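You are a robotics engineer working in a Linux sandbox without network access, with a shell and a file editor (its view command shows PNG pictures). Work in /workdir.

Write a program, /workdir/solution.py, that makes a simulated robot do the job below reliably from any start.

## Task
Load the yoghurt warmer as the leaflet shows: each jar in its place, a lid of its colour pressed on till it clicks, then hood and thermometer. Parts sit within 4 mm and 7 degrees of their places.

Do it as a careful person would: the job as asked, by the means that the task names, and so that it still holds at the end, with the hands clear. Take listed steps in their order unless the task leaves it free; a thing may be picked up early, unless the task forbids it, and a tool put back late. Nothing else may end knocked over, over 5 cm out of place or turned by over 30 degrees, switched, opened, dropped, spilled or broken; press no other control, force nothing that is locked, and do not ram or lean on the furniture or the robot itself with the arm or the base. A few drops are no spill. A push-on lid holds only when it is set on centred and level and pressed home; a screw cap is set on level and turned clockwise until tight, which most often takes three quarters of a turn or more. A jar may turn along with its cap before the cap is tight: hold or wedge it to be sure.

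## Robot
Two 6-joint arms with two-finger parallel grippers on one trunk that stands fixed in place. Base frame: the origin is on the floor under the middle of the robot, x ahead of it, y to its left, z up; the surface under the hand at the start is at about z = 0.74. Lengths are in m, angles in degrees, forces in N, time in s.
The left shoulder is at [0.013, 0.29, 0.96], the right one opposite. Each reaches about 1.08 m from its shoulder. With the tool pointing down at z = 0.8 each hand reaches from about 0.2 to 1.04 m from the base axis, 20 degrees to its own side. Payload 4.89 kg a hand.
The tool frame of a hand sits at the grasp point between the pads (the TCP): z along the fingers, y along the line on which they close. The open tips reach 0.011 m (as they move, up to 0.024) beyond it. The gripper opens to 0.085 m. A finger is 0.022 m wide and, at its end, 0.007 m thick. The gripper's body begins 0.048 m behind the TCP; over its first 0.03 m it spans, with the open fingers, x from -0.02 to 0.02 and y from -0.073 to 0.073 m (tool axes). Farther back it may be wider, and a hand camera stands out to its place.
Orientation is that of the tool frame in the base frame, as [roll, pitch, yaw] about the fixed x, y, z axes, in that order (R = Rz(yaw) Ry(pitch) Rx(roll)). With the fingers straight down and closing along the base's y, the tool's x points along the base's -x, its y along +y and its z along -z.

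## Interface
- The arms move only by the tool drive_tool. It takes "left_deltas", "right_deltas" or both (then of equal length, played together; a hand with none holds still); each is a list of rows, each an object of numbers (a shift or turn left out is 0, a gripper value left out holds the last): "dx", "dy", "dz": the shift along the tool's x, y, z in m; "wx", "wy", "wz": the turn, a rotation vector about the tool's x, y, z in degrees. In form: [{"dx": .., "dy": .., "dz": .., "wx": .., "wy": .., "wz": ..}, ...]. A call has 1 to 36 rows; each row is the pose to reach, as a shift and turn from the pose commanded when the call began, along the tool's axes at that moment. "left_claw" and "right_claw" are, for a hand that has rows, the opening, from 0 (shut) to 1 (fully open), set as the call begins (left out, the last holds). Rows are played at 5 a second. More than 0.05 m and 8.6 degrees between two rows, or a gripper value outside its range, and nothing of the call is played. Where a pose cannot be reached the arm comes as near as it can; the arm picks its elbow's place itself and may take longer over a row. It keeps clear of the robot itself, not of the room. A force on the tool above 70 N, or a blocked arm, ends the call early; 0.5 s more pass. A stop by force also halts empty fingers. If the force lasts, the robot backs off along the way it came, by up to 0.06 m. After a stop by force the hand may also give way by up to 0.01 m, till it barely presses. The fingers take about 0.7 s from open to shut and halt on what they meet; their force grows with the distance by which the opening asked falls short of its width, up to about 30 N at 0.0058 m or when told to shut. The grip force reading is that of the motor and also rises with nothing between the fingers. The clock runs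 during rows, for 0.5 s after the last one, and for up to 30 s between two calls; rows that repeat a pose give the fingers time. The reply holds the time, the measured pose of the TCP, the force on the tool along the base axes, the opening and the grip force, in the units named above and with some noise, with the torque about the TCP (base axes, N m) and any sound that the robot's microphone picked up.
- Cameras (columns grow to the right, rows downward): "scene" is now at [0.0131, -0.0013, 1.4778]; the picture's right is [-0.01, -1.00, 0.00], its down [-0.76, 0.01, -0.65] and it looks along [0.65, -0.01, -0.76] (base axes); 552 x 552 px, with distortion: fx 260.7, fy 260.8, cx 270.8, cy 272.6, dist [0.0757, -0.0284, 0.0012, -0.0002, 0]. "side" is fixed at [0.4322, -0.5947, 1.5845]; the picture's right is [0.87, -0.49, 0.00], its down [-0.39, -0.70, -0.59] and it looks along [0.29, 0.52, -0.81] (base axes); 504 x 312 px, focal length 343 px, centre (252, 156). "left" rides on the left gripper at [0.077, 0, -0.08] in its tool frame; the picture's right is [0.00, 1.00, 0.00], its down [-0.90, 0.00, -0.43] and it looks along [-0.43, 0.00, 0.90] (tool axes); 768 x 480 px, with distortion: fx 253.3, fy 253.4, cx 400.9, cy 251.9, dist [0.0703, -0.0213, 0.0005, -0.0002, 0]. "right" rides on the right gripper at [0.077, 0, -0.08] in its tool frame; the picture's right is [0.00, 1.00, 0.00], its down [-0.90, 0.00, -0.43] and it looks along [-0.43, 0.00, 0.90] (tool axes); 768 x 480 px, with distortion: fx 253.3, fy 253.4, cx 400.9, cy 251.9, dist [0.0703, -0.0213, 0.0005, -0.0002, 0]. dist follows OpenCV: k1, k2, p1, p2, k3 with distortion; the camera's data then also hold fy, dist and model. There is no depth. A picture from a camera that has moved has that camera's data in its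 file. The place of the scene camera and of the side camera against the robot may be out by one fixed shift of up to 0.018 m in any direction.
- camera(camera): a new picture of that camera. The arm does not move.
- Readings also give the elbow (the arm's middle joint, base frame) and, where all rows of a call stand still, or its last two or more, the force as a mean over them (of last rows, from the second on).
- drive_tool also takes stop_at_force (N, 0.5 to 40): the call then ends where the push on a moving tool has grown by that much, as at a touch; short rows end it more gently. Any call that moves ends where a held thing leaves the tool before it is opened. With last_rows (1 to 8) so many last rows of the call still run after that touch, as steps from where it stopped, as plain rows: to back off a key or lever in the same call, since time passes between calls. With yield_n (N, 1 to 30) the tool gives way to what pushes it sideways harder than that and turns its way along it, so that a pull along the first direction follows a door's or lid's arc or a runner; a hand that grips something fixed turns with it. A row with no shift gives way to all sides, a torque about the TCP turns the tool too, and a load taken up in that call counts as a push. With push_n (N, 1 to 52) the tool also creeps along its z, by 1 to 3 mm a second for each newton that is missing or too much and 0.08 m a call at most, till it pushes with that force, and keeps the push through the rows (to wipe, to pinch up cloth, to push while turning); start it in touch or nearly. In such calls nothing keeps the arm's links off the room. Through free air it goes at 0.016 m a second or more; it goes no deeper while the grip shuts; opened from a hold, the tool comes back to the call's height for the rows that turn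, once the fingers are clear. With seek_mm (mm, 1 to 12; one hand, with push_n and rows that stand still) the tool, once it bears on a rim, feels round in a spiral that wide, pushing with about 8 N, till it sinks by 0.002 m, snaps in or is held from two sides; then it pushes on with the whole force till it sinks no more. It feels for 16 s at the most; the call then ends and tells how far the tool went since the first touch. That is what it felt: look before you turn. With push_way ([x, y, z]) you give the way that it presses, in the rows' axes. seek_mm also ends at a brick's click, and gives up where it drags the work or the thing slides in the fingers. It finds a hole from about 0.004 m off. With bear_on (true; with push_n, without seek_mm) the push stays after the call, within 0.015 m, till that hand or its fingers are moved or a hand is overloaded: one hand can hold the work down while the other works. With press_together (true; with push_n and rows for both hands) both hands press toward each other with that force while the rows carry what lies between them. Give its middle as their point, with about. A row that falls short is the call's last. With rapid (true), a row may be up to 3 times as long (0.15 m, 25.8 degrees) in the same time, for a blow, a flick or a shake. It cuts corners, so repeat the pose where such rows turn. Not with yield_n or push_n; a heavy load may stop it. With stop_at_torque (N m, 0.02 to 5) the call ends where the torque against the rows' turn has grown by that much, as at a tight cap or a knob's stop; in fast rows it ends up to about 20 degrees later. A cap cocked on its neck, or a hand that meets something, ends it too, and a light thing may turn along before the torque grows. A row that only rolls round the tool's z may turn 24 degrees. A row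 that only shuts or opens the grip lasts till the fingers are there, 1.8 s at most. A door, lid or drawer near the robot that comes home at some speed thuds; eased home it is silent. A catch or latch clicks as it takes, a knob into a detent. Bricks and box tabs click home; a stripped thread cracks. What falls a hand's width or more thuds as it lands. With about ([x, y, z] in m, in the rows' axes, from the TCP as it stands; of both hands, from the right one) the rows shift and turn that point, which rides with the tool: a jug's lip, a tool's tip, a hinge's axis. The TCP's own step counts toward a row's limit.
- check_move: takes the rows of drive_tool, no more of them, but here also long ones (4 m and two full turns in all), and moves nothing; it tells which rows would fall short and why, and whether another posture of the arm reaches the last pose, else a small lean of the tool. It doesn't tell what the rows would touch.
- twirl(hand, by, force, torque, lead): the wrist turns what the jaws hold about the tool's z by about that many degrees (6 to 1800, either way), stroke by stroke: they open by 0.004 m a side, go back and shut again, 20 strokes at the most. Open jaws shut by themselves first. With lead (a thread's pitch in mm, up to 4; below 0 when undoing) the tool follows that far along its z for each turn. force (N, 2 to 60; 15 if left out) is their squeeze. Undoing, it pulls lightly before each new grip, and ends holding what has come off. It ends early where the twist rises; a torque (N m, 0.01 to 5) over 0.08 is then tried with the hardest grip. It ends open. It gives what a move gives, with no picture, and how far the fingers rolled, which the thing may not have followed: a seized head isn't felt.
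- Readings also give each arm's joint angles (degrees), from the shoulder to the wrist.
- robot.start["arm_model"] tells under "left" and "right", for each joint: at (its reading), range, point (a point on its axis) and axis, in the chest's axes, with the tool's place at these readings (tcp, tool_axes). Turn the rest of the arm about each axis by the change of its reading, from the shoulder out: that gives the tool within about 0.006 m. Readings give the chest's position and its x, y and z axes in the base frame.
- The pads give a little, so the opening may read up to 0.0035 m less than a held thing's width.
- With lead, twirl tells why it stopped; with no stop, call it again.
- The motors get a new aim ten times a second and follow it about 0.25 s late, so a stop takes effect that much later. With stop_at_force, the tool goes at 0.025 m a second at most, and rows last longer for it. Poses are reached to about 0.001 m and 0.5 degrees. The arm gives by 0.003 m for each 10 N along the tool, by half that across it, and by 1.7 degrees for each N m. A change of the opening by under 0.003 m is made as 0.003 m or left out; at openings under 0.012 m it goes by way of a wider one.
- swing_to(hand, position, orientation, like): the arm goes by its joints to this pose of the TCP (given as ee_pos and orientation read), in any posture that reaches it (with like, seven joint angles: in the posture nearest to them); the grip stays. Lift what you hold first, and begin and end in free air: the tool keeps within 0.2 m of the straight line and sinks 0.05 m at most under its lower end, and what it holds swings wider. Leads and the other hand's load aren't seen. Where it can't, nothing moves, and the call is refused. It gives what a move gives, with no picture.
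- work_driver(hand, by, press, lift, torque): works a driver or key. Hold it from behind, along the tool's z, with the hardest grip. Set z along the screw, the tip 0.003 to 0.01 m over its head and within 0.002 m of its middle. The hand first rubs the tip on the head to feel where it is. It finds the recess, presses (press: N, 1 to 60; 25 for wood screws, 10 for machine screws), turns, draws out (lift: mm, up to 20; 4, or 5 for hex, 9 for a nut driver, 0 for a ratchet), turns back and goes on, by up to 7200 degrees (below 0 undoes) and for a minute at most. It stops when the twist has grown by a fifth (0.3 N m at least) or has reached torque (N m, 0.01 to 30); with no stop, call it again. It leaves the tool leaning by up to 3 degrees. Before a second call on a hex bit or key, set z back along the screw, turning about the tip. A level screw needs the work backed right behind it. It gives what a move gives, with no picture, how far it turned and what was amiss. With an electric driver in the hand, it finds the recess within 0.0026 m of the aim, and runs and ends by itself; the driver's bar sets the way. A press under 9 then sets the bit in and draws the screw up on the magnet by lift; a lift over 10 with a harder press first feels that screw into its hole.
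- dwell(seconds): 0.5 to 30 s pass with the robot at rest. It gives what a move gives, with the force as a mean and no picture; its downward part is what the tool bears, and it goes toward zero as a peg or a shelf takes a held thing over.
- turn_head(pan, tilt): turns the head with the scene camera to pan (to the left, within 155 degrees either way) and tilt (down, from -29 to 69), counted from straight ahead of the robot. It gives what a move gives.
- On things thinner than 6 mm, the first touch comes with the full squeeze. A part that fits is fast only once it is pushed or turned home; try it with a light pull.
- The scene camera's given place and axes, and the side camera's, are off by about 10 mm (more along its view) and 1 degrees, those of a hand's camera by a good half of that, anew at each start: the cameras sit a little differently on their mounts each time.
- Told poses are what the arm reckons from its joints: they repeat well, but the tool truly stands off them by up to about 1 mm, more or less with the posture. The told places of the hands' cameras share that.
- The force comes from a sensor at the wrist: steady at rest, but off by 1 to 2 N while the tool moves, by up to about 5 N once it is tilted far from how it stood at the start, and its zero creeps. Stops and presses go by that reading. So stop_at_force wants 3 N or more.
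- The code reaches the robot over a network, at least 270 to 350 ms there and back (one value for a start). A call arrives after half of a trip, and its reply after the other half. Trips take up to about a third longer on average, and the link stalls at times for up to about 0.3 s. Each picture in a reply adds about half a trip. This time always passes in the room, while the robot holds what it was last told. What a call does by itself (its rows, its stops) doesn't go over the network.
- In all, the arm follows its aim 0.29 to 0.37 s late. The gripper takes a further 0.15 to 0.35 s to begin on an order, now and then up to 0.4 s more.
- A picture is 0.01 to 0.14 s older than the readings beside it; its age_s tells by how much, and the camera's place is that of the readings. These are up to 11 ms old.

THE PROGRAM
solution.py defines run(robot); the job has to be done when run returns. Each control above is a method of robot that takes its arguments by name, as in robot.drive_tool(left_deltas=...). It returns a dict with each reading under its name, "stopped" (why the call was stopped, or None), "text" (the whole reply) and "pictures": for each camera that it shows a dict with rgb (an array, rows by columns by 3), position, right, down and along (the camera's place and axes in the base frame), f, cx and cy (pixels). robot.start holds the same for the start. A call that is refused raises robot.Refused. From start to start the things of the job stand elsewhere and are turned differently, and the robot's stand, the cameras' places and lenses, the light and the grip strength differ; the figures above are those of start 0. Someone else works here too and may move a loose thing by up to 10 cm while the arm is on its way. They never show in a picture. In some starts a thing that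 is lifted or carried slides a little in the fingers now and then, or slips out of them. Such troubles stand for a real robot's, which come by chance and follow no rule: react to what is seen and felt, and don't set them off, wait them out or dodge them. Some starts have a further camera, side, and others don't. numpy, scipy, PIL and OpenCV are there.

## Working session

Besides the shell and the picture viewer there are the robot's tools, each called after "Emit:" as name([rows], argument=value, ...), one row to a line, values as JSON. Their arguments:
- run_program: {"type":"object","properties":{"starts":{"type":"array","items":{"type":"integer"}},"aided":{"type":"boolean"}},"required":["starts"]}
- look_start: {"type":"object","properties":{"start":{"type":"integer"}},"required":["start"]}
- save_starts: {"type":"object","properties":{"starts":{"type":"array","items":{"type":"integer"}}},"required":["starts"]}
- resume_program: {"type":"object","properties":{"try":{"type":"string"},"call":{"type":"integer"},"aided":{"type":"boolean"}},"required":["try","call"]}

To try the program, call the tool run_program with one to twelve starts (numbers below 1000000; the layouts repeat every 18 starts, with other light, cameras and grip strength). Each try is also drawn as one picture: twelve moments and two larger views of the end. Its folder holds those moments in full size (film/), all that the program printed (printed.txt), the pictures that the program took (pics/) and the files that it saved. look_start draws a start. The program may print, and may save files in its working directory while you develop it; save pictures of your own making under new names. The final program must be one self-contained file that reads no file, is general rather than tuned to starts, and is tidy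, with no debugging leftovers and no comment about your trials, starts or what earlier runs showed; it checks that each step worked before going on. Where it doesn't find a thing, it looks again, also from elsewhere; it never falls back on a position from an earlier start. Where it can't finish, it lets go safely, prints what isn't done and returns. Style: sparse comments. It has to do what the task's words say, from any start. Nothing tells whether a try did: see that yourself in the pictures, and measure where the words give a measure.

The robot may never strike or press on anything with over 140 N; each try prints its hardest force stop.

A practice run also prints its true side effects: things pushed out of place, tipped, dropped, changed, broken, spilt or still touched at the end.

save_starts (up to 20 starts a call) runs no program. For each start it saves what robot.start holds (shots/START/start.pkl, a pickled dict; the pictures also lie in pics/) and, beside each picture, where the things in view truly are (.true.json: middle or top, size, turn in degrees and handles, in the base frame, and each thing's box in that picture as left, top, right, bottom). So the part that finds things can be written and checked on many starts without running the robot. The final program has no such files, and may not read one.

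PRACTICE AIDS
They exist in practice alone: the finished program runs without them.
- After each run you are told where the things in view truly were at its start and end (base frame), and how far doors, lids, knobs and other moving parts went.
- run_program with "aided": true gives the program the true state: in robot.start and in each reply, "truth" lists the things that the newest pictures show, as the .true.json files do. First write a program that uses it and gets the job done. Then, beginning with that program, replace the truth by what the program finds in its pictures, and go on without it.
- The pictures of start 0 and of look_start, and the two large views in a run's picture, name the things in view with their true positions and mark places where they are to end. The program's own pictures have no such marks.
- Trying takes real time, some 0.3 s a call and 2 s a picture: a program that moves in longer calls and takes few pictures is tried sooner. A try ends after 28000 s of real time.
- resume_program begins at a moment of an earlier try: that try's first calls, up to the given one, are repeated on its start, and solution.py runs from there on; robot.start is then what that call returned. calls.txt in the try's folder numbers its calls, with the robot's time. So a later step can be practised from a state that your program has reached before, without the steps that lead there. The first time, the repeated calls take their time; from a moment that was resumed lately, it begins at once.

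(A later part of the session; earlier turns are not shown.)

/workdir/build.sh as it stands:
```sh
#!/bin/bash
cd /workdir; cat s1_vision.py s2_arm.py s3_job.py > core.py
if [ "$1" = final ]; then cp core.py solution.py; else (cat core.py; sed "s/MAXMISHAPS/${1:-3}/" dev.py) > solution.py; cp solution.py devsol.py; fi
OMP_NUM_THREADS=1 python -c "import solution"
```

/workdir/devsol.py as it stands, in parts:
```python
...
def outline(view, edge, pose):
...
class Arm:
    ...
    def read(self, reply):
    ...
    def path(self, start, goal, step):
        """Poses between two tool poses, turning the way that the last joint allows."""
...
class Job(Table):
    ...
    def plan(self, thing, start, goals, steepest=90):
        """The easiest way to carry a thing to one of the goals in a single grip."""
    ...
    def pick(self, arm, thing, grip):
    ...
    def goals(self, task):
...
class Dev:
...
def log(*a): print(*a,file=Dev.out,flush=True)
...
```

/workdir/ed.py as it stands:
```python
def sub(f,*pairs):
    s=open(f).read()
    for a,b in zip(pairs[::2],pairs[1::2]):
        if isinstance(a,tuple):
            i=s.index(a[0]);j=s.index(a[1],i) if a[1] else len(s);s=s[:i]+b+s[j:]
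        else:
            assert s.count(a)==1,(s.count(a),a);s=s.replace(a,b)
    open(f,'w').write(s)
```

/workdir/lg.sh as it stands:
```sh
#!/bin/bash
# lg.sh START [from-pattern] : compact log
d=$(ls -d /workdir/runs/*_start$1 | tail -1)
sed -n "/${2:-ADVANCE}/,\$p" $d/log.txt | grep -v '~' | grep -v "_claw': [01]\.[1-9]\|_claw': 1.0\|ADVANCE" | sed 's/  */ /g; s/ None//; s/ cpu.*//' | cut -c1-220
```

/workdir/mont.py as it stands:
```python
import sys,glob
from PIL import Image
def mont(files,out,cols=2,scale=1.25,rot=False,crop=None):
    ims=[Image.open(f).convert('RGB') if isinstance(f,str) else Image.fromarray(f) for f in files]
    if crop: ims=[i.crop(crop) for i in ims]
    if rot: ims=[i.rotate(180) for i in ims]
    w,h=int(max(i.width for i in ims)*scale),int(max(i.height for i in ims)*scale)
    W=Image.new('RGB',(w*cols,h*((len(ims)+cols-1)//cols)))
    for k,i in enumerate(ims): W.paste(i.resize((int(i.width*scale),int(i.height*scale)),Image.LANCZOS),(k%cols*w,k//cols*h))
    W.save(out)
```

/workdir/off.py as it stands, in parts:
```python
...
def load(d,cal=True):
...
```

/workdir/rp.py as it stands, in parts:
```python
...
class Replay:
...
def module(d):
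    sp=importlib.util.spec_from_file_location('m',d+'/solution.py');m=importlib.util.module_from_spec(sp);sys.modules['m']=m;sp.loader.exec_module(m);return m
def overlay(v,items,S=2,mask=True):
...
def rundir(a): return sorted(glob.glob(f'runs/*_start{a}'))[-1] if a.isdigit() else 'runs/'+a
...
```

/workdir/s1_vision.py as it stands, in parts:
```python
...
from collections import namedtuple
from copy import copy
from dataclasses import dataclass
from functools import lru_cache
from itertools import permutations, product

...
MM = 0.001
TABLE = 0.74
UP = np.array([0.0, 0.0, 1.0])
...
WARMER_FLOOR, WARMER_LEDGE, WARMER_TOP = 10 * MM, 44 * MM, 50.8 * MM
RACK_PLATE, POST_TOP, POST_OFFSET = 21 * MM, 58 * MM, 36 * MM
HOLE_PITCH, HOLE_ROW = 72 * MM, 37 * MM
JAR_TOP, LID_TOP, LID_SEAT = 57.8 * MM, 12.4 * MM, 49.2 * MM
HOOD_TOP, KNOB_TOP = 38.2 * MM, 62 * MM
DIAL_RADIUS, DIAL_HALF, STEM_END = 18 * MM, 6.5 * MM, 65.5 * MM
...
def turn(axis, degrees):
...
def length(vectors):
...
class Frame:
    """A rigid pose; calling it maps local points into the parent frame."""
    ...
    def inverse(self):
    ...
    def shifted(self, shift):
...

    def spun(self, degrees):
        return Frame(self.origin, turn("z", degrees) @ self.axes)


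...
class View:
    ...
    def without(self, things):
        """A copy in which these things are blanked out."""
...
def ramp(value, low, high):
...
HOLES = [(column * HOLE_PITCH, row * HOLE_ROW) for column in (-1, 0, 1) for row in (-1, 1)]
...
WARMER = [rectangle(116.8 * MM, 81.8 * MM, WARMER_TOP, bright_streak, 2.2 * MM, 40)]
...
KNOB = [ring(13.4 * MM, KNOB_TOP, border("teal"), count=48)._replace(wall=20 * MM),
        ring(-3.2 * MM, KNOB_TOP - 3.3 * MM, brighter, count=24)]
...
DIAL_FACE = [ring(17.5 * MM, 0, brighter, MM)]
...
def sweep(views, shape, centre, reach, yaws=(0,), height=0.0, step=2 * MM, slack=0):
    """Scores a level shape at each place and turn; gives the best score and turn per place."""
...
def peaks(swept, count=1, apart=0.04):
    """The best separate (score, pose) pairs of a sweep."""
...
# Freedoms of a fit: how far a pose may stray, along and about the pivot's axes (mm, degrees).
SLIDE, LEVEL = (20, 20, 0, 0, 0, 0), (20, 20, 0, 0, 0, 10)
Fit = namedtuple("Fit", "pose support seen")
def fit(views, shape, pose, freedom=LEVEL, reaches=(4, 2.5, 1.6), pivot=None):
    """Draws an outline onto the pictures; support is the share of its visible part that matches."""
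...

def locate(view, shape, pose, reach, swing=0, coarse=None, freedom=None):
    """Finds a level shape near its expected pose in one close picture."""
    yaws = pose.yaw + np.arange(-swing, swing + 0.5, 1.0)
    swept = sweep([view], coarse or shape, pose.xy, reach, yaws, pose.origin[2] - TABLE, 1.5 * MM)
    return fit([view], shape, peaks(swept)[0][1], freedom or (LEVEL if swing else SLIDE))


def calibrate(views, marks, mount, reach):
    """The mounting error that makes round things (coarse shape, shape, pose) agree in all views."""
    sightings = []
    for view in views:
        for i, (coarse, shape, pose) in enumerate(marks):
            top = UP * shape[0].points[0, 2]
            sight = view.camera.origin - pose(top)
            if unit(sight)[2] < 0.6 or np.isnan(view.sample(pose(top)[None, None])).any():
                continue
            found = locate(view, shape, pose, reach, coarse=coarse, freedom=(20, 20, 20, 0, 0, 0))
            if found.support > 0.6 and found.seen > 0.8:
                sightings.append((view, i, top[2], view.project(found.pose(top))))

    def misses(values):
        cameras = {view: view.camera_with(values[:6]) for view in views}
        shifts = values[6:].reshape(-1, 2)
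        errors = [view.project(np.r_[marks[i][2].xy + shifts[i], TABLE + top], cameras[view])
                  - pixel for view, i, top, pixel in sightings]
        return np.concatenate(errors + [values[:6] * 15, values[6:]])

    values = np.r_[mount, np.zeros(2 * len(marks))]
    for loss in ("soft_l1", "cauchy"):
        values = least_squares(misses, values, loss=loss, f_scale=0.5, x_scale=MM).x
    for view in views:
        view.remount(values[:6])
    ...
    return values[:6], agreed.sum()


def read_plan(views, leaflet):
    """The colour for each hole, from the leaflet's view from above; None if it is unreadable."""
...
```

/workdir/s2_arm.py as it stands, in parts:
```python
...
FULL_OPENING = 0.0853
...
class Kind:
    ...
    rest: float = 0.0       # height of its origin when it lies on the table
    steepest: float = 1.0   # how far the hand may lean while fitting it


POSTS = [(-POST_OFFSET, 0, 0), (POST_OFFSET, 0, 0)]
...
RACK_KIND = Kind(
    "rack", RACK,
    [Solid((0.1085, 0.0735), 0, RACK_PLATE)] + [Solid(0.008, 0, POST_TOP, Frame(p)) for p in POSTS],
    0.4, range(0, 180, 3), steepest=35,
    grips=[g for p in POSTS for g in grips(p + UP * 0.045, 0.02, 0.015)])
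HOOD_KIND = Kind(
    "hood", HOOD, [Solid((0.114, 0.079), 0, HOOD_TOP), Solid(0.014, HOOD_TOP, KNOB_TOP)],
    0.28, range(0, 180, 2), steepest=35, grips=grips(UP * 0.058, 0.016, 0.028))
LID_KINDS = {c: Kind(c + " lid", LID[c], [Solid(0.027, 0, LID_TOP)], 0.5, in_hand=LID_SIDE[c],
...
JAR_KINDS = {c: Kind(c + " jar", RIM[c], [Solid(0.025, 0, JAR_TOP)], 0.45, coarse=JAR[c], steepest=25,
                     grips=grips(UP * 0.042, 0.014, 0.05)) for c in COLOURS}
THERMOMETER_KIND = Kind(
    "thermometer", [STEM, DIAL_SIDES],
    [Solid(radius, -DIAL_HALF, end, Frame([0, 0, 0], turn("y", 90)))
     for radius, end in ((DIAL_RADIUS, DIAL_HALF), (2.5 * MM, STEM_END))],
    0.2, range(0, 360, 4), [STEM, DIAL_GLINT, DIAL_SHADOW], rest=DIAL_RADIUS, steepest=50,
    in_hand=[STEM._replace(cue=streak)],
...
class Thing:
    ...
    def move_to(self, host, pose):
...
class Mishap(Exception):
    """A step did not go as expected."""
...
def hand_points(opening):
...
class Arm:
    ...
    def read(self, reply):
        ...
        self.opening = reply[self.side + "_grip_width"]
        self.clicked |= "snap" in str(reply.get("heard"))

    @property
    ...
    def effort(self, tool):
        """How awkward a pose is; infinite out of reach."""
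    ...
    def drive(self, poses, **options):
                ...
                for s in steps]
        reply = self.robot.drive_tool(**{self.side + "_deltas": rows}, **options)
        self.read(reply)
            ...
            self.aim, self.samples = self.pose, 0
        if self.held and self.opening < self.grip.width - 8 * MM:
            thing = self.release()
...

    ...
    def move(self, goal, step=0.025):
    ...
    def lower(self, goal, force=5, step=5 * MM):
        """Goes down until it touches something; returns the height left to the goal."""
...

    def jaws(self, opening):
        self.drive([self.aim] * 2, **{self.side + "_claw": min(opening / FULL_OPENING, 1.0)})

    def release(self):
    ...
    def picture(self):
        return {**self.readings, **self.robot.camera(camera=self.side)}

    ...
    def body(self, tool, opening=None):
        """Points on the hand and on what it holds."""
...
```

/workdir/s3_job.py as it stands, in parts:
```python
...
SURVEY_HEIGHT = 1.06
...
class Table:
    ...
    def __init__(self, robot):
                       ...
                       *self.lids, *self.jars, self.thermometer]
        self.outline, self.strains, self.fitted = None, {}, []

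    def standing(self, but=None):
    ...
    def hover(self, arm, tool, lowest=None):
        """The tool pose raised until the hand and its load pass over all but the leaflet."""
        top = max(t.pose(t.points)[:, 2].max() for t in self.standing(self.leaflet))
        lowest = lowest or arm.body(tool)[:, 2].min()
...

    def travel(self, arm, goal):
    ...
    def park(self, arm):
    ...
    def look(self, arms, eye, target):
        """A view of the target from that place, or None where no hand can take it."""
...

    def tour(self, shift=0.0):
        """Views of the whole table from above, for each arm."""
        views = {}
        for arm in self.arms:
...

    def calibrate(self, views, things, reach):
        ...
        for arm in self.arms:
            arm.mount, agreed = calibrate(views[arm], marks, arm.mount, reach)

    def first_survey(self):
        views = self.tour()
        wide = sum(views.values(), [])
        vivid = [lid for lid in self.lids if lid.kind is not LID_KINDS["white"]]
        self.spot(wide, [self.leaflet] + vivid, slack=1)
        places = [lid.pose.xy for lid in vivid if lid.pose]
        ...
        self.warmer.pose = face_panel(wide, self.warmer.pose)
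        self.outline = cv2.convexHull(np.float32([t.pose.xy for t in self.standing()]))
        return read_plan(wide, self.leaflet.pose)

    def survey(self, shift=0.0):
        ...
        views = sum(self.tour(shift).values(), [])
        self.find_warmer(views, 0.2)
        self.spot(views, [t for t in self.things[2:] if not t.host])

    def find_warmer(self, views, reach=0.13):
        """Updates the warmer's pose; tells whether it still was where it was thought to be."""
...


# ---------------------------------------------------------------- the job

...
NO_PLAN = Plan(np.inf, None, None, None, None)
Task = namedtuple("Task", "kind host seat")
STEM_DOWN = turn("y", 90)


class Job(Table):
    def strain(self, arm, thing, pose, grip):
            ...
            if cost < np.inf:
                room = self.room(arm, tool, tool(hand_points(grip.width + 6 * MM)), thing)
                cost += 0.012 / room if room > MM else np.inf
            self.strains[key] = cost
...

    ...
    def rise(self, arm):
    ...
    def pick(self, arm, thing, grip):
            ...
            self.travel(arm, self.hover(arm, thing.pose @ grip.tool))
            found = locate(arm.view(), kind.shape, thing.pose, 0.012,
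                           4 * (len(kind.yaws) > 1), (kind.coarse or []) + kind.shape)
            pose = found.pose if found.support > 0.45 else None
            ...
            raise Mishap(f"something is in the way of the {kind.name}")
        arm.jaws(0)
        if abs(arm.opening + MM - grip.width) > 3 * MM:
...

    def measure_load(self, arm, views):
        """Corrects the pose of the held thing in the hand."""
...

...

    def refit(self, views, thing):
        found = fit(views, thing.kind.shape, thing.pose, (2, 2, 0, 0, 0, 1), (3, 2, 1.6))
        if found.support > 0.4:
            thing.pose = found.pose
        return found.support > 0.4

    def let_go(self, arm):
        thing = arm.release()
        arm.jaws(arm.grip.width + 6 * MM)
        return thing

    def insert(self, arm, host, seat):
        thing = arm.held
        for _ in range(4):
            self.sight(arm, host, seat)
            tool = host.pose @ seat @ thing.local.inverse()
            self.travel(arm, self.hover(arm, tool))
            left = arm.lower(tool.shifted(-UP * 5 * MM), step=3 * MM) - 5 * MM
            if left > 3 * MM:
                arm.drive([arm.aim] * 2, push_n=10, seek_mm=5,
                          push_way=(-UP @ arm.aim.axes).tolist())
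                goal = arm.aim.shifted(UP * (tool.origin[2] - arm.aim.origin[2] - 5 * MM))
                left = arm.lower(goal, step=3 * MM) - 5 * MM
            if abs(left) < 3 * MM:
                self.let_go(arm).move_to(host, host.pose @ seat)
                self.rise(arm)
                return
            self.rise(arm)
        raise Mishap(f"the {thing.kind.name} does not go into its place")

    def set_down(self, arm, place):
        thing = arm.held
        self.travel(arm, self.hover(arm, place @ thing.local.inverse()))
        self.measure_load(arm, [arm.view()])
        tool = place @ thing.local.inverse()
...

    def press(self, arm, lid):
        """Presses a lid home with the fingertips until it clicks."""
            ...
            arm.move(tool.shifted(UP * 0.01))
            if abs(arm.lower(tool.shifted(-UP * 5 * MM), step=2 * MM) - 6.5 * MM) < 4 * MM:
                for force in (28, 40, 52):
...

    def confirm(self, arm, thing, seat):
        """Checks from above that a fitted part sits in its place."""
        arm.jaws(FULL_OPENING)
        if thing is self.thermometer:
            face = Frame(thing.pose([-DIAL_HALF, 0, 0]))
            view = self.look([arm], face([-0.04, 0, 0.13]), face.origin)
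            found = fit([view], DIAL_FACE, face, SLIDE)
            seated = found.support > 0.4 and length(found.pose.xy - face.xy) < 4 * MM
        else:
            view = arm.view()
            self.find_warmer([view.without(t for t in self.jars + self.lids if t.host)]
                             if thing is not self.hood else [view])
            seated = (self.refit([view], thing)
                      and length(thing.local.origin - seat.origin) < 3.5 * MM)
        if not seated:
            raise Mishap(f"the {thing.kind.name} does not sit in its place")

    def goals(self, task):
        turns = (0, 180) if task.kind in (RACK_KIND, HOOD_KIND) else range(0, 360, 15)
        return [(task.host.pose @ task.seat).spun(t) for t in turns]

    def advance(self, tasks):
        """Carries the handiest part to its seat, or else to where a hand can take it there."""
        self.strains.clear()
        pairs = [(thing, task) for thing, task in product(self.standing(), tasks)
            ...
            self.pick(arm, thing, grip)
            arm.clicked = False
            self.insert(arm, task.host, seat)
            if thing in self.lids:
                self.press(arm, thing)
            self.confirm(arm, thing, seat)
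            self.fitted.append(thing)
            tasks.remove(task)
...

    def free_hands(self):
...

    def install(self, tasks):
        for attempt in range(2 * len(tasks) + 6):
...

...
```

```bash
cd /workdir && python - <<'E'
from ed import sub
sub('s1_vision.py',
'from itertools import permutations, product','from itertools import cycle, permutations, product',
'SLIDE, LEVEL = (20, 20, 0, 0, 0, 0), (20, 20, 0, 0, 0, 10)',
'SLIDE, LEVEL, FREE = (20, 20, 0, 0, 0, 0), (20, 20, 0, 0, 0, 10), (4, 4, 4, 3, 3, 2)',
('def locate','def calibrate'),'''def locate(view, shape, pose, reach, freedom, swing=0, coarse=None):
    """Finds a shape near its expected pose in one close picture."""
    yaws = pose.yaw + np.arange(-swing, swing + 0.5, 1.0)
    swept = sweep([view], coarse or shape, pose.xy, reach, yaws, pose.origin[2] - TABLE, 1.5 * MM)
    return fit([view], shape, peaks(swept)[0][1], freedom, (4, 4, 2.5, 1.6))


''',
'locate(view, shape, pose, reach, coarse=coarse, freedom=(20, 20, 20, 0, 0, 0))','locate(view, shape, pose, reach, (20, 20, 20, 0, 0, 0), coarse=coarse)',
'''    def spun(self, degrees):
        return Frame(self.origin, turn("z", degrees) @ self.axes)
''','''    def spun(self, degrees):
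        return Frame(self.origin, turn("z", degrees) @ self.axes)
''')
sub('s2_arm.py',
'''    steepest: float = 1.0   # how far the hand may lean while fitting it
''','''    steepest: float = 1.0   # how far the hand may lean while fitting it
    wide: bool = False
''',
'0.4, range(0, 180, 3), steepest=35,','0.4, range(0, 180, 3), steepest=35, wide=True,',
'0.28, range(0, 180, 2), steepest=35, grips','0.28, range(0, 180, 2), steepest=35, wide=True, grips',
'''        self.clicked |= "snap" in str(reply.get("heard"))
''','''
    def ask(self, control, **arguments):
        try:
            reply = control(**arguments)
        except self.robot.Refused as refusal:
            raise Mishap(f"the robot refused a call ({refusal})") from refusal
        self.clicked |= "snap" in str(reply.get("heard"))
        return reply
''',
'self.robot.drive_tool(**{self.side','self.ask(self.robot.drive_tool, **{self.side',
'self.robot.camera(camera=self.side)','self.ask(self.robot.camera, camera=self.side)',
'''    def jaws(self, opening):
        self.drive([self.aim] * 2, **{self.side + "_claw": min(opening / FULL_OPENING, 1.0)})
''','''    def push(self, poses, force, **options):
        self.drive(poses, push_n=force, push_way=(-UP @ self.aim.axes).tolist(), **options)

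    def jaws(self, opening):
        self.drive([self.aim] * 2, **{self.side + "_claw": float(ramp(opening, 0, FULL_OPENING))})
''',
'if self.held and self.opening < self.grip.width - 8 * MM:','if self.held and (self.opening < self.grip.width - 8 * MM or "left the tool" in stopped):')
sub('s3_job.py',
'self.outline, self.strains, self.fitted = None, {}, []','''self.outline, self.strains, self.fitted = None, {}, []
        self.shifts = cycle((0, 0.04, -0.04))''',
'top = max(t.pose(t.points)[:, 2].max() for t in self.standing(self.leaflet))',
'''top = max([t.pose(t.points)[:, 2].max() for t in self.standing(self.leaflet)]
                  + [TABLE + KNOB_TOP])''',
'''    def tour(self, shift=0.0):
        """Views of the whole table from above, for each arm."""
        views = {}''','''    def tour(self):
        """Views of the whole table from above for each arm, from other places each time."""
        views, shift = {}, next(self.shifts)''',
'arm.mount, agreed = calibrate','arm.mount, agreed = calibrate',
'''    def first_survey(self):
        views''','''    def first_survey(self):
        """Finds everything and calibrates the cameras; returns the leaflet's colours."""
        for arm in self.arms:
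            arm.move(Frame([*arm.aim.xy, SURVEY_HEIGHT], arm.aim.axes))
        views''',
('        self.outline = cv2.convexHull','        self.find_warmer(views, 0.2)'),'''        colours = read_plan(wide, self.leaflet.pose)
        if not colours:
            raise Mishap("the leaflet is unreadable")
        self.outline = cv2.convexHull(np.float32([t.pose.xy for t in self.standing()]))
        return colours

    def survey(self):
        """Finds all loose things anew."""
        views = sum(self.tour().values(), [])
''',
'Task = namedtuple("Task", "kind host seat")','Task = namedtuple("Task", "kind host seat depth")',
'''                room = self.room(arm, tool, tool(hand_points(grip.width + 6 * MM)), thing)
                cost += 0.012 / room if room > MM else np.inf''','''                hand = tool(hand_points(grip.width + 6 * MM))
                room = self.room(arm, tool, hand, thing)
                cost += 0.012 / room if room > MM and hand[:, 2].min() > TABLE else np.inf''',
'''            found = locate(arm.view(), kind.shape, thing.pose, 0.012,
                           4 * (len(kind.yaws) > 1), (kind.coarse or []) + kind.shape)''',
'''            found = locate(arm.view(), kind.shape, thing.pose, 0.012, FREE if kind.wide else SLIDE,
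                           4 * kind.wide, (kind.coarse or []) + kind.shape)''',
'arm.jaws(0)','arm.jaws(grip.width - 12 * MM)',
('    def measure_load','    def set_down'),'''    def measure_load(self, arm, view):
        """Follows the held thing if it has slid or swung between the fingers."""
        thing, kind = arm.held, arm.held.kind
        if thing is self.thermometer:
            return
        pose = view.tool @ thing.local
        pivot = Frame(pose(arm.grip.anchor), view.tool.axes)
        fits = []
        for swing, along, drop in product((0, -6, 6) if kind.wide else (0,), (0, -5, 5), (0, 5, 10)):
            guess = pivot @ Frame([along * MM, 0, 0], turn("y", swing)) @ pivot.inverse() @ pose
            fits.append(fit([view], kind.in_hand or kind.shape, guess.shifted(-UP * drop * MM),
                            (4, 0.3, 4, 0, 4 * kind.wide, 2 * kind.wide), pivot=pivot))
            if fits[0].support > 0.8:
                break
        found = max(fits, key=lambda f: f.support + 0.1 * (f is fits[0]))
        strayed = length(found.pose(thing.points) - pose(thing.points)).max()
        if found.support > 0.5 and strayed > 2 * MM:
            thing.local = view.tool.inverse() @ found.pose

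    def peer(self, arm, tool, ahead, aside, lift):
        """A view past the load, taken as far off a tool pose as asked or as there is room for."""
        left = tool.axes[:, 1] * [1, 1, 0]
        shift = np.cross(left, UP) * ahead + left * aside
        for share, extra in product((1, 0.7, 0.3), (0, 0.04)):
            moved = tool.shifted(shift * share + UP * (lift + extra))
            if arm.effort(moved) < np.inf and self.room(arm, moved, arm.body(moved)) > 0.012:
                tool = moved
                break
        self.travel(arm, tool)
        view = arm.view()
        self.measure_load(arm, view)
        return view.without([arm.held])

    def sight(self, arm, host, seat):
        """Looks at the warmer, the host and the load just before the load goes in."""
        thing, steady = arm.held, False
        outlooks = ([[(0.01, -0.11, lift), (0.01, 0.11, lift)] for lift in (0, 0, 0.03, 0.06)]
                    if thing.kind.wide else
                    [[(0.04, 0, 0)], [(0.01, 0.05, 0)], [(0.01, -0.05, 0)], [(0.03, 0, 0.06)]])
        for outlook in outlooks:
            above = self.hover(arm, host.pose @ seat @ thing.local.inverse())
            views = [self.peer(arm, above, *offset) for offset in outlook]
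            steady = self.find_warmer(views)
            if steady and (host not in self.jars or self.refit(views, host)):
                break
        if not steady:
            raise Mishap(f"the place for the {thing.kind.name} is not in sight")

    def settle(self, arm, goal, depth):
        """Lowers the load into its seat, easing it in where it catches; tells if it got there."""
        grip = arm.held.local.inverse()

        def sink(force):
            left = arm.lower(goal.shifted(-UP * 5 * MM) @ grip, force, 3 * MM) - 5 * MM
            return 0 if arm.clicked else left

        def caught(left):
            return depth / 5 < left < depth + 5 * MM

        left = sink(5)
        if caught(left):
            left = sink(10)
        if caught(left):
            if arm.held is self.thermometer:
                arm.push([arm.aim] * 2, 10, seek_mm=8)
            else:
                arm.push([goal.spun(yaw).shifted([x, y, left]) @ grip for x, y, yaw in WIGGLE], 5)
            left = sink(5)
        return -4 * MM < left < max(depth / 4, 4.5 * MM)

    def let_go(self, arm):
        thing = arm.release()
        arm.jaws(arm.grip.width + 6 * MM)
        return thing

    def insert(self, arm, task, seat):
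        for _ in range(3):
            self.sight(arm, task.host, seat)
            goal = task.host.pose @ seat
            self.travel(arm, self.hover(arm, goal @ arm.held.local.inverse()))
            arm.clicked = False
            if self.settle(arm, goal, task.depth):
                self.let_go(arm).move_to(task.host, goal)
            self.rise(arm)
            if not arm.held:
                return
        raise Mishap(f"the {task.kind.name} does not go into its place")

''',
'self.measure_load(arm, [arm.view()])','self.measure_load(arm, arm.view())',
('    def confirm','    def goals'),'''    def confirm(self, arm, thing, seat):
        """Checks from above that a fitted part sits in its place."""
        arm.jaws(FULL_OPENING)
        top = thing.pose.origin + UP * (thing.pose(thing.points) - thing.pose.origin)[:, 2].max()
        for shift in (None, [-0.04, 0, 0.13], [0, 0.04, 0.15], [0, -0.04, 0.15]):
            view = self.look([arm], top + shift, top) if shift else arm.view()
            if view and self.seated(view, thing, seat):
                return
        raise Mishap(f"the {thing.kind.name} does not sit in its place")

    def seated(self, view, thing, seat):
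        if thing is self.thermometer:
            face = Frame(thing.pose([-DIAL_HALF, 0, 0]))
            found = fit([view], DIAL_FACE, face, SLIDE)
            return found.support > 0.4 and length(found.pose.xy - face.xy) < 4 * MM
        if thing.kind.wide:
            found = fit([view], thing.kind.shape, thing.host.pose @ seat, FREE, (5, 4, 2.5, 1.6))
            error = (thing.host.pose @ seat).inverse() @ found.pose
            if found.support < 0.5 or error.lean > 1.3 or abs(error.origin[2]) > 2.5 * MM:
                return False
        self.find_warmer([view])
        return self.refit([view], thing) and length(thing.local.origin - seat.origin) < 4 * MM

''',
('    def find_warmer','# ---------------------------------------------------------------- the job'),'''    def refit(self, views, thing):
        found = fit(views, thing.kind.shape, thing.pose, (2, 2, 0, 0, 0, 1), (3, 2, 1.6))
        good = found.support > 0.4 and found.seen > (0.1 if thing.kind.wide else 0.4)
        if good:
            thing.pose = found.pose
        return good

    def find_warmer(self, views, reach=0.13):
        """Updates the warmer and the rack in it; tells whether it stood where it was expected."""
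        closed = self.hood.host is self.warmer
        mark, shape, swing = (self.hood, KNOB, 0) if closed else (self.warmer, WARMER, 39)
        filling = [t for t in self.standing() if t.host and t in self.jars + self.lids]
        views = views if closed else [view.without(filling) for view in views]
        old = mark.pose
        scores, places, yaws = sweep(views, shape, old.xy, reach,
                                     old.yaw + np.arange(-swing, swing + 1, 1.5),
                                     old.origin[2] - TABLE)
        scores[length(places - old.origin) < 0.005] *= 1.15
        found = fit(views, shape, peaks((scores, places, yaws))[0][1], (2, 2, 0, 0, 0, swing / 30))
        if found.support < 0.3:
            return False
        self.warmer.pose = found.pose @ old.inverse() @ self.warmer.pose
        if self.rack in self.fitted and not closed:
            self.refit(views, self.rack)
        return length(found.pose.xy - old.xy) < 0.008


''',
'''            arm.clicked = False
            self.insert(arm, task.host, seat)
            if thing in self.lids:
                self.press(arm, thing)
            self.confirm(arm, thing, seat)
''','''            self.insert(arm, task, seat)
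            if thing in self.lids:
                self.press(arm, thing)
            else:
                self.confirm(arm, thing, seat)
''',
'STEM_DOWN = turn("y", 90)\n','''STEM_DOWN = turn("y", 90)
WIGGLE = [np.array([3.2 * MM * np.cos(0.6 * i), 3.2 * MM * np.sin(0.6 * i), np.sin(0.35 * i)])
          * min(i / 8, (35 - i) / 3, 1) for i in range(36)]
''',
('    def install',None),'''    def persist(self, step):
        """Takes a step; after a mishap it frees the hands, looks round and takes it again."""
        for attempt in range(6):
            try:
                if attempt and self.outline is not None:
                    self.free_hands()
                    self.survey()
                return step()
            except Mishap as mishap:
                print(f"Setback: {mishap}.")
        raise Stuck

    def install(self, tasks):
        for _ in range(2 * len(tasks) + 2):
            self.persist(lambda: self.advance(tasks))
            if not tasks:
                return
        raise Stuck

    def steps(self, colours):
        yield [Task(RACK_KIND, self.warmer, Frame(UP * WARMER_FLOOR), WARMER_TOP - WARMER_FLOOR)]
        way = np.sign(self.rack.local.axes[0, 0])
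        yield [Task(JAR_KINDS[colour], self.rack, Frame([way * x, way * y, 0]), RACK_PLATE)
               for (x, y), colour in zip(HOLES, colours)]
        yield [Task(lid.kind, jar, Frame(UP * LID_SEAT), JAR_TOP - LID_SEAT)
               for lid, jar in zip(self.lids, self.jars)]
        yield [Task(HOOD_KIND, self.warmer, Frame(UP * WARMER_LEDGE), WARMER_TOP - WARMER_LEDGE)]
        yield [Task(THERMOMETER_KIND, self.hood, Frame(UP * (KNOB_TOP + DIAL_HALF), STEM_DOWN),
                    STEM_END - DIAL_HALF)]

    def load_warmer(self):
        for tasks in self.steps(self.persist(self.first_survey)):
            self.install(tasks)

    def withdraw(self):
        self.free_hands()
        for arm in self.arms:
            self.park(arm)


def run(robot):
    job = Job(robot)
    with suppress(Stuck):
        job.load_warmer()
    with suppress(Stuck):
        job.persist(job.withdraw)
    undone = [thing.kind.name for thing in job.things[3:] if thing not in job.fitted]
    print("Not fitted: " + ", ".join(undone) + "." if undone else "The warmer is loaded.")
''')
sub('s1_vision.py','from copy import copy\n','from contextlib import suppress\nfrom copy import copy\n',
'LID_SEAT = 57.8 * MM, 12.4 * MM, 49.2 * MM','LID_SEAT = 57.8 * MM, 12.4 * MM, 50 * MM')
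sub('s3_job.py','step=2 * MM) - 6.5 * MM) < 4 * MM','step=2 * MM) - 5 * MM) < 4 * MM')
E
./build.sh 4; grep -n "PICK.*hood" -B4 runs/009_start2/log.txt | cut -c1-150; grep -n "PICK.*hood" -B4 runs/010_start3/log.txt | cut -c1-150; head -5 runs/010_start3/calls.txt | cut -c1-200; wc -l runs/010_start3/calls.txt; tail -n 20 runs/010_start3/log.txt | grep "#" | tail -1
```

```text
527-  find_warmer True err [ 0.2 -0.1  0.4] yaw -0.5 tilt 0
528-    fit s0.94 v1.00 [-0.1  0.1  0. ] [0. 0. 0.]
529-  refit True white lid [-0.   0.2 49.2] y-15.0 err [-0.  -0.2  0.4] yaw 0.0 tilt 0
530-ADVANCE [1] warmer [ 0.  0. 44.] y0.0 cpu45
531:PICK left hood grip(w28 lean0) cpu45
576-  find_warmer True err [-0.6 -0.9  0.4] yaw -0.0 tilt 0
577-    fit s0.91 v1.00 [ 0.8 -0.1  0. ] [0. 0. 0.]
578-  refit True purple lid [ 0.8  0.1 49.2] y15.0 err [-0.2 -0.1  0.4] yaw 0.0 tilt 0
579-ADVANCE [1] cpu52
580:PICK left hood grip(w28 lean0) cpu52
1 1.2 s drive_tool
2 2.8 s drive_tool
3 5.5 s drive_tool
4 7.3 s drive_tool
5 7.6 s camera
466 runs/010_start3/calls.txt
```

```bash
cd /workdir && cat > resume.py <<'E'
"""resume.py RUN CALL snippet.py : solution.py = dev build + the state at the first advance() after CALL + snippet(job)"""
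import rp,sys,pickle,os,numpy as np
d=rp.rundir(sys.argv[1]);N=int(sys.argv[2]);cache='/tmp/state_%s_%d.pkl'%(os.path.basename(d),N)
if not os.path.exists(cache):
    m=rp.module(d)
    def trap(name):
        f=getattr(m.Job,name)
        def g(s,*a):
            if m.Dev.n>=N:
                S=dict(things=[(s.things.index(t.host) if t.host in s.things else None,t.local and (t.local.origin.tolist(),t.local.axes.tolist())) for t in s.things],
                  fitted=[s.things.index(t) for t in s.fitted],arms=[(a.mount.tolist(),a.grey.tolist()) for a in s.arms],outline=s.outline.tolist(),n=m.Dev.n)
                pickle.dump(S,open(cache,'wb'));raise SystemExit
            return f(s,*a)
        setattr(m.Job,name,g)
    trap('advance');trap('free_hands')
    try: m.run(rp.Replay(d),False)
    except SystemExit: pass
S=pickle.load(open(cache,'rb'));print('state after call',S['n'])
open('solution.py','w').write(open('devsol.py').read()+'\nSTATE=%r\n'%S+open(sys.argv[3]).read()+'''
def _run(robot):
    job=Job(robot)
    for t,(h,l) in zip(job.things,STATE['things']):
        t.host=None if h is None else job.things[h];t.local=l and Frame(l[0],np.array(l[1]))
    job.fitted=[job.things[i] for i in STATE['fitted']];job.outline=np.float32(STATE['outline'])
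    for a,(m,g) in zip(job.arms,STATE['arms']): a.mount=np.array(m);a.grey=np.float32(g)
    snippet(job)
''')
E
cat > sn1.py <<'E'
def snippet(job):
    Dev.limit=20
    task=Task(HOOD_KIND,job.warmer,Frame(UP*WARMER_LEDGE),WARMER_TOP-WARMER_LEDGE)
    _,arm,thing,grip,goal=job.plan(job.hood,job.hood.pose,job.goals(task),35)
    seat=job.warmer.pose.inverse()@goal
    job.pick(arm,thing,grip)
    for e in ((0,0,0),(0,2.5,0),(-2.5,0,0),(2.3,-2.3,0),(0,0,1.5),(0,-3.5,0),(-1.5,1.5,-1.2)):
        job.sight(arm,job.warmer,seat)
        goal=job.warmer.pose@seat@Frame([e[0]*MM,e[1]*MM,0],turn('z',e[2]))
        tool=goal@thing.local.inverse()
        job.travel(arm,job.hover(arm,tool))
        log('TRY',e,(tool.origin-[0,0,TABLE])*1e3)
        log('RESULT',job.settle(arm,goal,task.depth),(arm.pose.origin-tool.origin)*1e3)
        arm.view();log('TRUTH',[(t['name'][-6:],t['centre'],t['yaw'],t['tilt']) for t in Dev.truth if 'warmer' in t['name']])
        job.rise(arm)
    job.insert(arm,task,seat);job.confirm(arm,thing,seat);job.fitted.append(thing)
    job.install([Task(THERMOMETER_KIND, job.hood, Frame(UP * (KNOB_TOP + DIAL_HALF), STEM_DOWN),STEM_END - DIAL_HALF)])
    job.withdraw()
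E
grep -n "PICK.*hood" -B9 runs/009_start2/log.txt | grep "#" | cut -c1-100; OMP_NUM_THREADS=1 python resume.py 2 283 sn1.py
```

```text
522-  #280~ t714 r [667.1 193.3 141.2] F [-0.3 -0.5 -0.5] w13.3   
524-  #281 t717 r [667.  193.4 141.2] F [-0.2 -0.6 -0.4] w85.0 {'_claw': 1.0}  
525-  #282 pic right
t, seat)
  File "/workdir/resume.py", line 11, in g
    fitted=[s.things.index(t) for t in s.fitted],arms=[(a.mount.tolist(),a.grey.tolist()) for a in s.arms],outline=s.outline.tolist(),n=m.Dev.n)
                                       ^^^^^^^^
AttributeError: 'Job' object has no attribute 'fitted'
Traceback (most recent call last):
  File "/workdir/resume.py", line 18, in <module>
    S=pickle.load(open(cache,'rb'));print('state after call',S['n'])
                  ~~~~^^^^^^^^^^^^
FileNotFoundError: [Errno 2] No such file or directory: '/tmp/state_009_start2_283.pkl'
```

```bash
cd /workdir && sed -i 's/for t in s.fitted\]/for t in getattr(s,"fitted",[t for t in s.things if t.host])]/' resume.py; OMP_NUM_THREADS=1 python resume.py 2 282 sn1.py; python -c "
import pickle;S=pickle.load(open('/tmp/state_009_start2_282.pkl','rb'));print([h for h,l in S['things']],S['fitted'])"; grep -n "self.things = " -A1 runs/009_start2/solution.py
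```

```text
state after call 282
[None, None, None, 1, None, 14, 12, 16, 11, 15, 13, 3, 3, 3, 3, 3, 3, None] [3, 5, 6, 7, 8, 9, 10, 11, 12, 13, 14, 15, 16]
733:        self.things = [self.leaflet, self.warmer, self.block, self.rack, self.hood,
734-                       *self.lids, *self.jars, self.thermometer]
```

Emit:
resume_program(try="009_start2", call=281, aided=true)

```text
start 2: the program ran to its end; ended at 1008 s after 118 calls; force stops 0; side effects: none; picture: runs/011_start2/film.png
truly, at the start (base frame, m): yoghurt warmer middle [0.715, 0.13, 0.765], turned -79.0 degrees; jar rack middle [0.756, 0.4, 0.769], turned -89.0 degrees; plain yoghurt jar middle [0.613, -0.289, 0.769], turned -33.0 degrees; plain yoghurt jar middle [0.712, -0.076, 0.769], turned -118.0 degrees; pandan yoghurt jar middle [0.969, -0.07, 0.769], turned 2.0 degrees; pandan yoghurt jar middle [0.852, -0.076, 0.769], turned -159.0 degrees; taro yoghurt jar middle [0.956, -0.239, 0.769], turned 117.0 degrees; taro yoghurt jar middle [0.803, -0.209, 0.769], turned -1.0 degrees; warmer hood middle [0.566, 0.433, 0.771], turned -98.0 degrees; dial thermometer middle [0.537, 0.257, 0.758], turned -179.0 degrees; jar lid middle [0.524, 0.034, 0.746], turned 133.0 degrees; jar lid middle [0.769, -0.296, 0.746], turned -90.0 degrees; jar lid middle [0.513, -0.056, 0.746], turned 34.0 degrees; jar lid middle [0.585, -0.373, 0.746], turned 99.0 degrees; jar lid middle [0.514, -0.189, 0.746], turned 21.0 degrees; jar lid middle [0.656, -0.178, 0.746], turned -94.0 degrees
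truly, at the end (base frame, m): yoghurt warmer middle [0.715, 0.13, 0.765], turned -79.0 degrees; jar rack middle [0.716, 0.129, 0.779], turned -79.0 degrees; plain yoghurt jar middle [0.666, 0.194, 0.779], turned -8.0 degrees; plain yoghurt jar middle [0.74, 0.208, 0.779], turned -122.0 degrees; pandan yoghurt jar middle [0.68, 0.122, 0.779], turned -7.0 degrees; pandan yoghurt jar middle [0.753, 0.136, 0.779], turned -148.0 degrees; taro yoghurt jar middle [0.692, 0.051, 0.779], turned 152.0 degrees; taro yoghurt jar middle [0.765, 0.065, 0.779], turned 38.0 degrees; warmer hood middle [0.715, 0.13, 0.815], turned -79.0 degrees; dial thermometer middle [0.715, 0.13, 0.824], turned 99.0 degrees; jar lid middle [0.74, 0.208, 0.805], turned 158.0 degrees; jar lid middle [0.666, 0.194, 0.805], turned -79.0 degrees; jar lid middle [0.753, 0.136, 0.805], turned 45.0 degrees; jar lid middle [0.68, 0.122, 0.805], turned 111.0 degrees; jar lid middle [0.765, 0.065, 0.805], turned 21.0 degrees; jar lid middle [0.692, 0.051, 0.805], turned -100.0 degrees
```

```bash
cd /workdir && ./lg.sh 2 PICK | grep -v "pic \|fit s\|find_w\|measure\|refit" | cut -c1-170| head -70; ./lg.sh 2 "PICK.*thermo"
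```

```text
PICK left hood grip(w28 lean0)
 #7 t733 l [566.6 431.9 66. ] F [-0.4 0.1 1.1] w52.6 {'force': 5} 
TRY (0, 0, 0) [716.2 129.9 113.3]
 #15 t754 l [716.6 130. 117.7] F [-1.1 0. -0.8] w28.1 {'force': 5} touch
 #16 t756 l [716.8 130. 117.6] F [-0.8 0.2 1.3] w28.1 {'force': 10} touch
 #17 t764 l [716.2 129.7 113.9] F [-0.8 1.3 2.6] w28.1 {'ush_n': 5, 'h_way': [-0.01, -0.0, 1.0]} 
 #18 t765 l [716. 129.8 113.9] F [ 0.9 0.1 -1. ] w28.1 {'force': 5} touch
RESULT True [-0.2 -0.1 0.6]
TRUTH [('warmer', [0.715, 0.13, 0.765], -79.0, 0), ('r hood', [0.715, 0.13, 0.815], -79.0, 0)]
TRY (0, 2.5, 0) [713.9 129.7 113.3]
 #26 t782 l [714.5 130. 120.7] F [ 0.7 0.5 -1.4] w28.1 {'force': 5} touch
 #27 t784 l [714.7 129.6 113.6] F [ 0.2 0.4 -1. ] w28.1 {'force': 10} touch
RESULT True [ 0.8 -0.1 0.3]
TRUTH [('warmer', [0.715, 0.13, 0.765], -79.0, 0), ('r hood', [0.714, 0.13, 0.815], -79.0, 0)]
TRY (-2.5, 0, 0) [716.7 127.1 115.8]
 #35 t800 l [717.1 127. 119.9] F [-0.3 0.4 -1.5] w28.1 {'force': 5} touch
 #36 t802 l [717.4 126.8 119.9] F [-1.1 1.4 1.4] w28.1 {'force': 10} touch
 #37 t810 l [716.9 127.2 119.4] F [0.2 2.8 2.4] w28.1 {'ush_n': 5, 'h_way': [-0.01, -0.0, 1.0]} 
 #38 t811 l [717. 127.1 119.4] F [0.3 1.1 1.3] w28.1 {'force': 5} touch
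RESULT True [ 0.3 -0. 3.6]
TRUTH [('warmer', [0.715, 0.13, 0.765], -79.0, 0), ('r hood', [0.716, 0.127, 0.819], -79.0, 2)]
TRY (2.3, -2.3, 0) [718. 132.7 115.8]
 #46 t827 l [718.5 132.4 122.9] F [-0.2 0.5 -1.1] w28.1 {'force': 5} touch
 #47 t829 l [718.8 132.4 122.8] F [-0.1 0.6 1. ] w28.1 {'force': 10} touch
 #48 t837 l [719.3 131.8 118.8] F [ 3. -2.3 4.8] w28.1 {'ush_n': 5, 'h_way': [-0.01, -0.0, 1.0]} 
 #49 t838 l [719.1 131.7 118.8] F [ 1.1 -2.6 -0.1] w28.1 {'force': 5} touch
RESULT True [ 1.1 -1. 3. ]
TRUTH [('warmer', [0.715, 0.13, 0.765], -79.0, 0), ('r hood', [0.719, 0.132, 0.819], -79.0, 3)]
TRY (0, 0, 1.5) [717. 130.5 115.1]
 #57 t854 l [716.9 130. 122.4] F [ 0.1 0.1 -1.5] w28.1 {'force': 5} touch
 #58 t856 l [717.2 129.9 122.3] F [ 0.2 0.4 -0.6] w28.1 {'force': 10} touch
 #59 t864 l [717.1 131.1 115. ] F [0.2 1. 0.7] w28.1 {'ush_n': 5, 'h_way': [-0.05, -0.0, 1.0]} 
 #60 t866 l [717. 130.7 115. ] F [-0.2 0.5 -1.8] w28.1 {'force': 5} touch
RESULT True [-0. 0.2 -0.1]
TRUTH [('warmer', [0.715, 0.13, 0.765], -79.0, 0), ('r hood', [0.715, 0.131, 0.815], -79.0, 0)]
TRY (0, -3.5, 0) [720.4 131.2 114.2]
 #68 t882 l [720.2 131.6 118.4] F [-0.1 0.5 -1.3] w28.1 {'force': 5} touch
 #69 t883 l [721.2 131.5 118.4] F [0. 0.2 0.9] w28.1 {'force': 10} touch
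 #70 t891 l [720.6 131.2 117.7] F [0.3 1.9 2.9] w28.1 {'ush_n': 5, 'h_way': [-0.05, -0.0, 1.0]} 
 #71 t893 l [720.6 131.3 117.7] F [-0.4 1. 1.7] w28.1 {'force': 5} touch
RESULT True [0.2 0.1 3.5]
TRUTH [('warmer', [0.715, 0.13, 0.765], -79.0, 0), ('r hood', [0.719, 0.131, 0.819], -79.0, 3)]
TRY (-1.5, 1.5, -1.2) [716.9 128.8 113.9]
 #79 t909 l [717. 128.9 120.9] F [ 0.4 0.5 -2. ] w28.1 {'force': 5} touch
 #80 t911 l [717.8 129.5 117.4] F [0.2 1.4 1.1] w28.1 {'force': 10} touch
 #81 t919 l [717.1 129.8 113.4] F [1.4 1.9 3. ] w28.1 {'ush_n': 5, 'h_way': [-0.08, -0.0, 1.0]} 
 #82 t920 l [716.9 129.4 113.4] F [-0.1 1.1 -1.7] w28.1 {'force': 5} touch
RESULT True [-0. 0.6 -0.5]
TRUTH [('warmer', [0.715, 0.13, 0.765], -79.0, 0), ('r hood', [0.715, 0.129, 0.815], -79.0, 0)]
INSERT left Task(kind=Kind(name='hood', shape=[Edge(points=array([[-0.1, 0.1, 0. ],
 [-0.1, 0.1, 0. ],
 [-0.1, 0.1, 0. ],
 [-0.1, 0.1, 0. ],
 [-0.1, 0.1, 0. ],
 [-0.1, 0.1, 0. ],
 [-0.1, 0.1, 0. ],
 [-0.1, 0. , 0. ],
 [-0.1, 0. , 0. ],
 [-0.1, 0. , 0. ],
 [-0.1, 0. , 0. ],
 [-0.1, 0. , 0. ],
 [-0.1, 0. , 0. ],
 [-0.1, 0. , 0. ],
 [-0.1, 0. , 0. ],
 [-0.1, 0. , 0. ],
 [-0.1, 0. , 0. ],
 [-0.1, 0. , 0. ],
 [-0.1, 0. , 0. ],
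 [-0.1, 0. , 0. ],
 [-0.1, -0. , 0. ],
PICK left thermometer grip(w36 lean45)
 #99 pic left
 #101 pic left
 fit s0.61 v1.00 [ 1.9 -1. 0. ] [0. 0. 1.]
 examine_thermometer [535.2 285. 758. ] y-89.0 
 #105 t976 l [535.2 292.7 28.7] F [1.6 2.8 0. ] w60.5 {'force': 5} 
INSERT left Task(kind=Kind(name='thermometer', shape=[Edge(points=array([[0. , 0. , 0. ],
 [0. , 0. , 0. ],
 [0. , 0. , 0. ],
 [0. , 0. , 0. ],
 [0. , 0. , 0. ],
 [0. , 0. , 0. ],
 [0. , 0. , 0. ],
 [0. , 0. , 0. ],
 [0. , 0. , 0. ],
 [0. , 0. , 0. ],
 [0. , 0. , 0. ],
 [0. , 0. , 0. ],
 [0. , 0. , 0. ],
 [0. , 0. , 0. ],
 [0. , 0. , 0. ],
 [0.1, 0. , 0. ],
 [0.1, 0. , 0. ],
 [0.1, 0. , 0. ],
 [0.1, 0. , 0. ],
 [0.1, 0. , 0. ]]), normals=array([[ 0., -1., 0.],
 [ 0., -1., 0.],
 [ 0., -1., 0.],
 [ 0., -1., 0.],
 [ 0., -1., 0.],
 [ 0., -1., 0.],
 [ 0., -1., 0.],
 [ 0., -1., 0.],
 [ 0., -1., 0.],
 [ 0., -1., 0.],
 [ 0., -1., 0.],
 [ 0., -1., 0.],
 [ 0., -1., 0.],
 [ 0., -1., 0.],
 [ 0., -1., 0.],
 [ 0., -1., 0.],
 [ 0., -1., 0.],
 [ 0., -1., 0.],
 [ 0., -1., 0.],
 [ 0., -1., 0.]]), cue=<function bright_streak at 0x7f2d78307ba0>, gap=0.0035, wall=0), Edge(points=array([[-0., 0., 0.],
 [-0., 0., 0.],
 [-0., 0., 0.],
 [-0., -0., 0.],
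 [-0., -0., 0.],
 [-0., -0., 0.],
 [ 0., -0., 0.],
 [ 0., -0., 0.],
 [ 0., -0., 0.],
 [ 0., 0., 0.],
 [ 0., 0., 0.],
 [ 0., 0., 0.]]), normals=array([[-1., -0., 0.],
 [-1., -0., 0.],
 [-1., -0., 0.],
 [-1., -0., 0.],
 [-1., -0., 0.],
 [-1., -0., 0.],
 [ 1., -0., 0.],
 [ 1., -0., 0.],
 [ 1., -0., 0.],
 [ 1., -0., 0.],
 [ 1., -0., 0.],
 [ 1., -0., 0.]]), cue=<function brighter at 0x7f2d78307c40>, gap=0.001, wall=0)], solids=[<<run_path>.Solid object at 0x7f2d7830df90>, <<run_path>.Solid object at 0x7f2d7830e210>], least=0.2, yaws=range(0, 360, 4), coar
 [0. , 0. , 0. ],
 [0. , 0. , 0. ],
 [0. , 0. , 0. ],
 [0. , 0. , 0. ],
 [0. , 0. , 0. ],
 [0. , 0. , 0. ],
 [0. , 0. , 0. ],
 [0. , 0. , 0. ],
 [0. , 0. , 0. ],
 [0. , 0. , 0. ],
 [0. , 0. , 0. ],
 [0. , 0. , 0. ],
 [0. , 0. , 0. ],
 [0. , 0. , 0. ],
 [0.1, 0. , 0. ],
 [0.1, 0. , 0. ],
 [0.1, 0. , 0. ],
 [0.1, 0. , 0. ],
 [0.1, 0. , 0. ]]), normals=array([[ 0., -1., 0.],
 [ 0., -1., 0.],
 [ 0., -1., 0.],
 [ 0., -1., 0.],
 [ 0., -1., 0.],
 [ 0., -1., 0.],
 [ 0., -1., 0.],
 [ 0., -1., 0.],
 [ 0., -1., 0.],
 [ 0., -1., 0.],
 [ 0., -1., 0.],
 [ 0., -1., 0.],
 [ 0., -1., 0.],
 [ 0., -1., 0.],
 [ 0., -1., 0.],
 [ 0., -1., 0.],
 [ 0., -1., 0.],
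 [ 0., -1., 0.],
 [ 0., -1., 0.],
 [ 0., -1., 0.]]), cue=<function bright_streak at 0x7f2d78307ba0>, gap=0.0035, wall=0), Edge(points=array([[ 0., -0., 0.],
 [ 0., -0., 0.],
 [ 0., -0., 0.],
 [ 0., -0., 0.],
 [ 0., 0., 0.],
 [ 0., 0., 0.],
 [ 0., 0., 0.],
 [ 0., 0., 0.]]), normals=array([[ 1., -0., 0.],
 [ 1., -0., 0.],
 [ 1., -0., 0.],
 [ 1., -0., 0.],
 [ 1., -0., 0.],
 [ 1., -0., 0.],
 [ 1., -0., 0.],
 [ 1., -0., 0.]]), cue=<function bright_streak at 0x7f2d78307ba0>, gap=0.009000000000000001, wall=0), Edge(points=array([[ 0., 0., -0.],
 [ 0., 0., -0.],
 [ 0., 0., -0.],
 [ 0., 0., -0.],
 [-0., 0., -0.],
 [-0., 0., -0.],
 [-0., 0., -0.],
 [-0., -0., -0.],
 [-0., -0., -0.],
 [-0., -0., -0.],
 [ 0., -0., -0.],
 [ 0., -0., -0.]]), normals=array([[ 1. , 0. , 0. ],
 [ 0.9, 0.5, 0. ],
 [ 0.5, 0.9, 0. ],
 [ 0. , 1. , 0. ],
 [-0.5, 0.9, 0. ],
 [-0.9, 0.5, 0. ],
 [-1. , 0. , 0. ],
 [-0.9, -0.5, 0. ],
 [-0.5, -0.9, 0. ],
 [-0. , -1. , 0. ],
 [ 0.5, -0.9, 0. ],
 [ 0.9, -0.5, 0. ]]), cue=<function shade at 0x7f2d78307ce0>, gap=0.02, wall=0)], in_hand=[Edge(points=array([[0. , 0. , 0. ],
 [0. , 0. , 0. ],
 [0. , 0. , 0. ],
 [0. , 0. , 0. ],
 [0. , 0. , 0. ],
 [0. , 0. , 0. ],
 [0. , 0. , 0. ],
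 [0. , 0. , 0. ],
 [0. , 0. , 0. ],
 [0. , 0. , 0. ],
 [0. , 0. , 0. ],
 [0. , 0. , 0. ],
 [0. , 0. , 0. ],
 [0. , 0. , 0. ],
 [0. , 0. , 0. ],
 [0.1, 0. , 0. ],
 [0.1, 0. , 0. ],
 [0.1, 0. , 0. ],
 [0.1, 0. , 0. ],
 [0.1, 0. , 0. ]]), normals=array([[ 0., -1., 0.],
 [ 0., -1., 0.],
 [ 0., -1., 0.],
 [ 0., -1., 0.],
 [ 0., -1., 0.],
 [ 0., -1., 0.],
 [ 0., -1., 0.],
 [ 0., -1., 0.],
 [ 0., -1., 0.],
 [ 0., -1., 0.],
 [ 0., -1., 0.],
 [ 0., -1., 0.],
 [ 0., -1., 0.],
 [ 0., -1., 0.],
 [ 0., -1., 0.],
 [ 0., -1., 0.],
 [ 0., -1., 0.],
 [ 0., -1., 0.],
 [ 0., -1., 0.],
 [ 0., -1., 0.]]), cue=<function streak at 0x7f2d78307a60>, gap=0.0035, wall=0)], grips=[Grip(tool=<<run_path>.Frame object at 0x7f2d76104dd0>, width=0.036, anchor=array([0., 0., 0.])), Grip(tool=<<run_path>.Frame object
 #109 pic left
 measure_load err [-0.8 -0.5 -1.2] yaw 26.7 tilt 1
 fit s0.89 v1.00 [-0.2 -1. 0. ] [0. 0. 0.]
 find_warmer True err [-1. -0. 0.4] yaw -0.4 tilt 0
 #111 t994 l [703.5 127.5 119.7] F [ 0. -0.4 2.9] w35.6 {'force': 5} touch
CONFIRM left thermometer [ 0. 0. 68.5] y90.0
 #115 pic left
 fit s0.47 v1.00 [2.9 0.3 0. ] [0. 0. 0.]
FREE_HANDS
```

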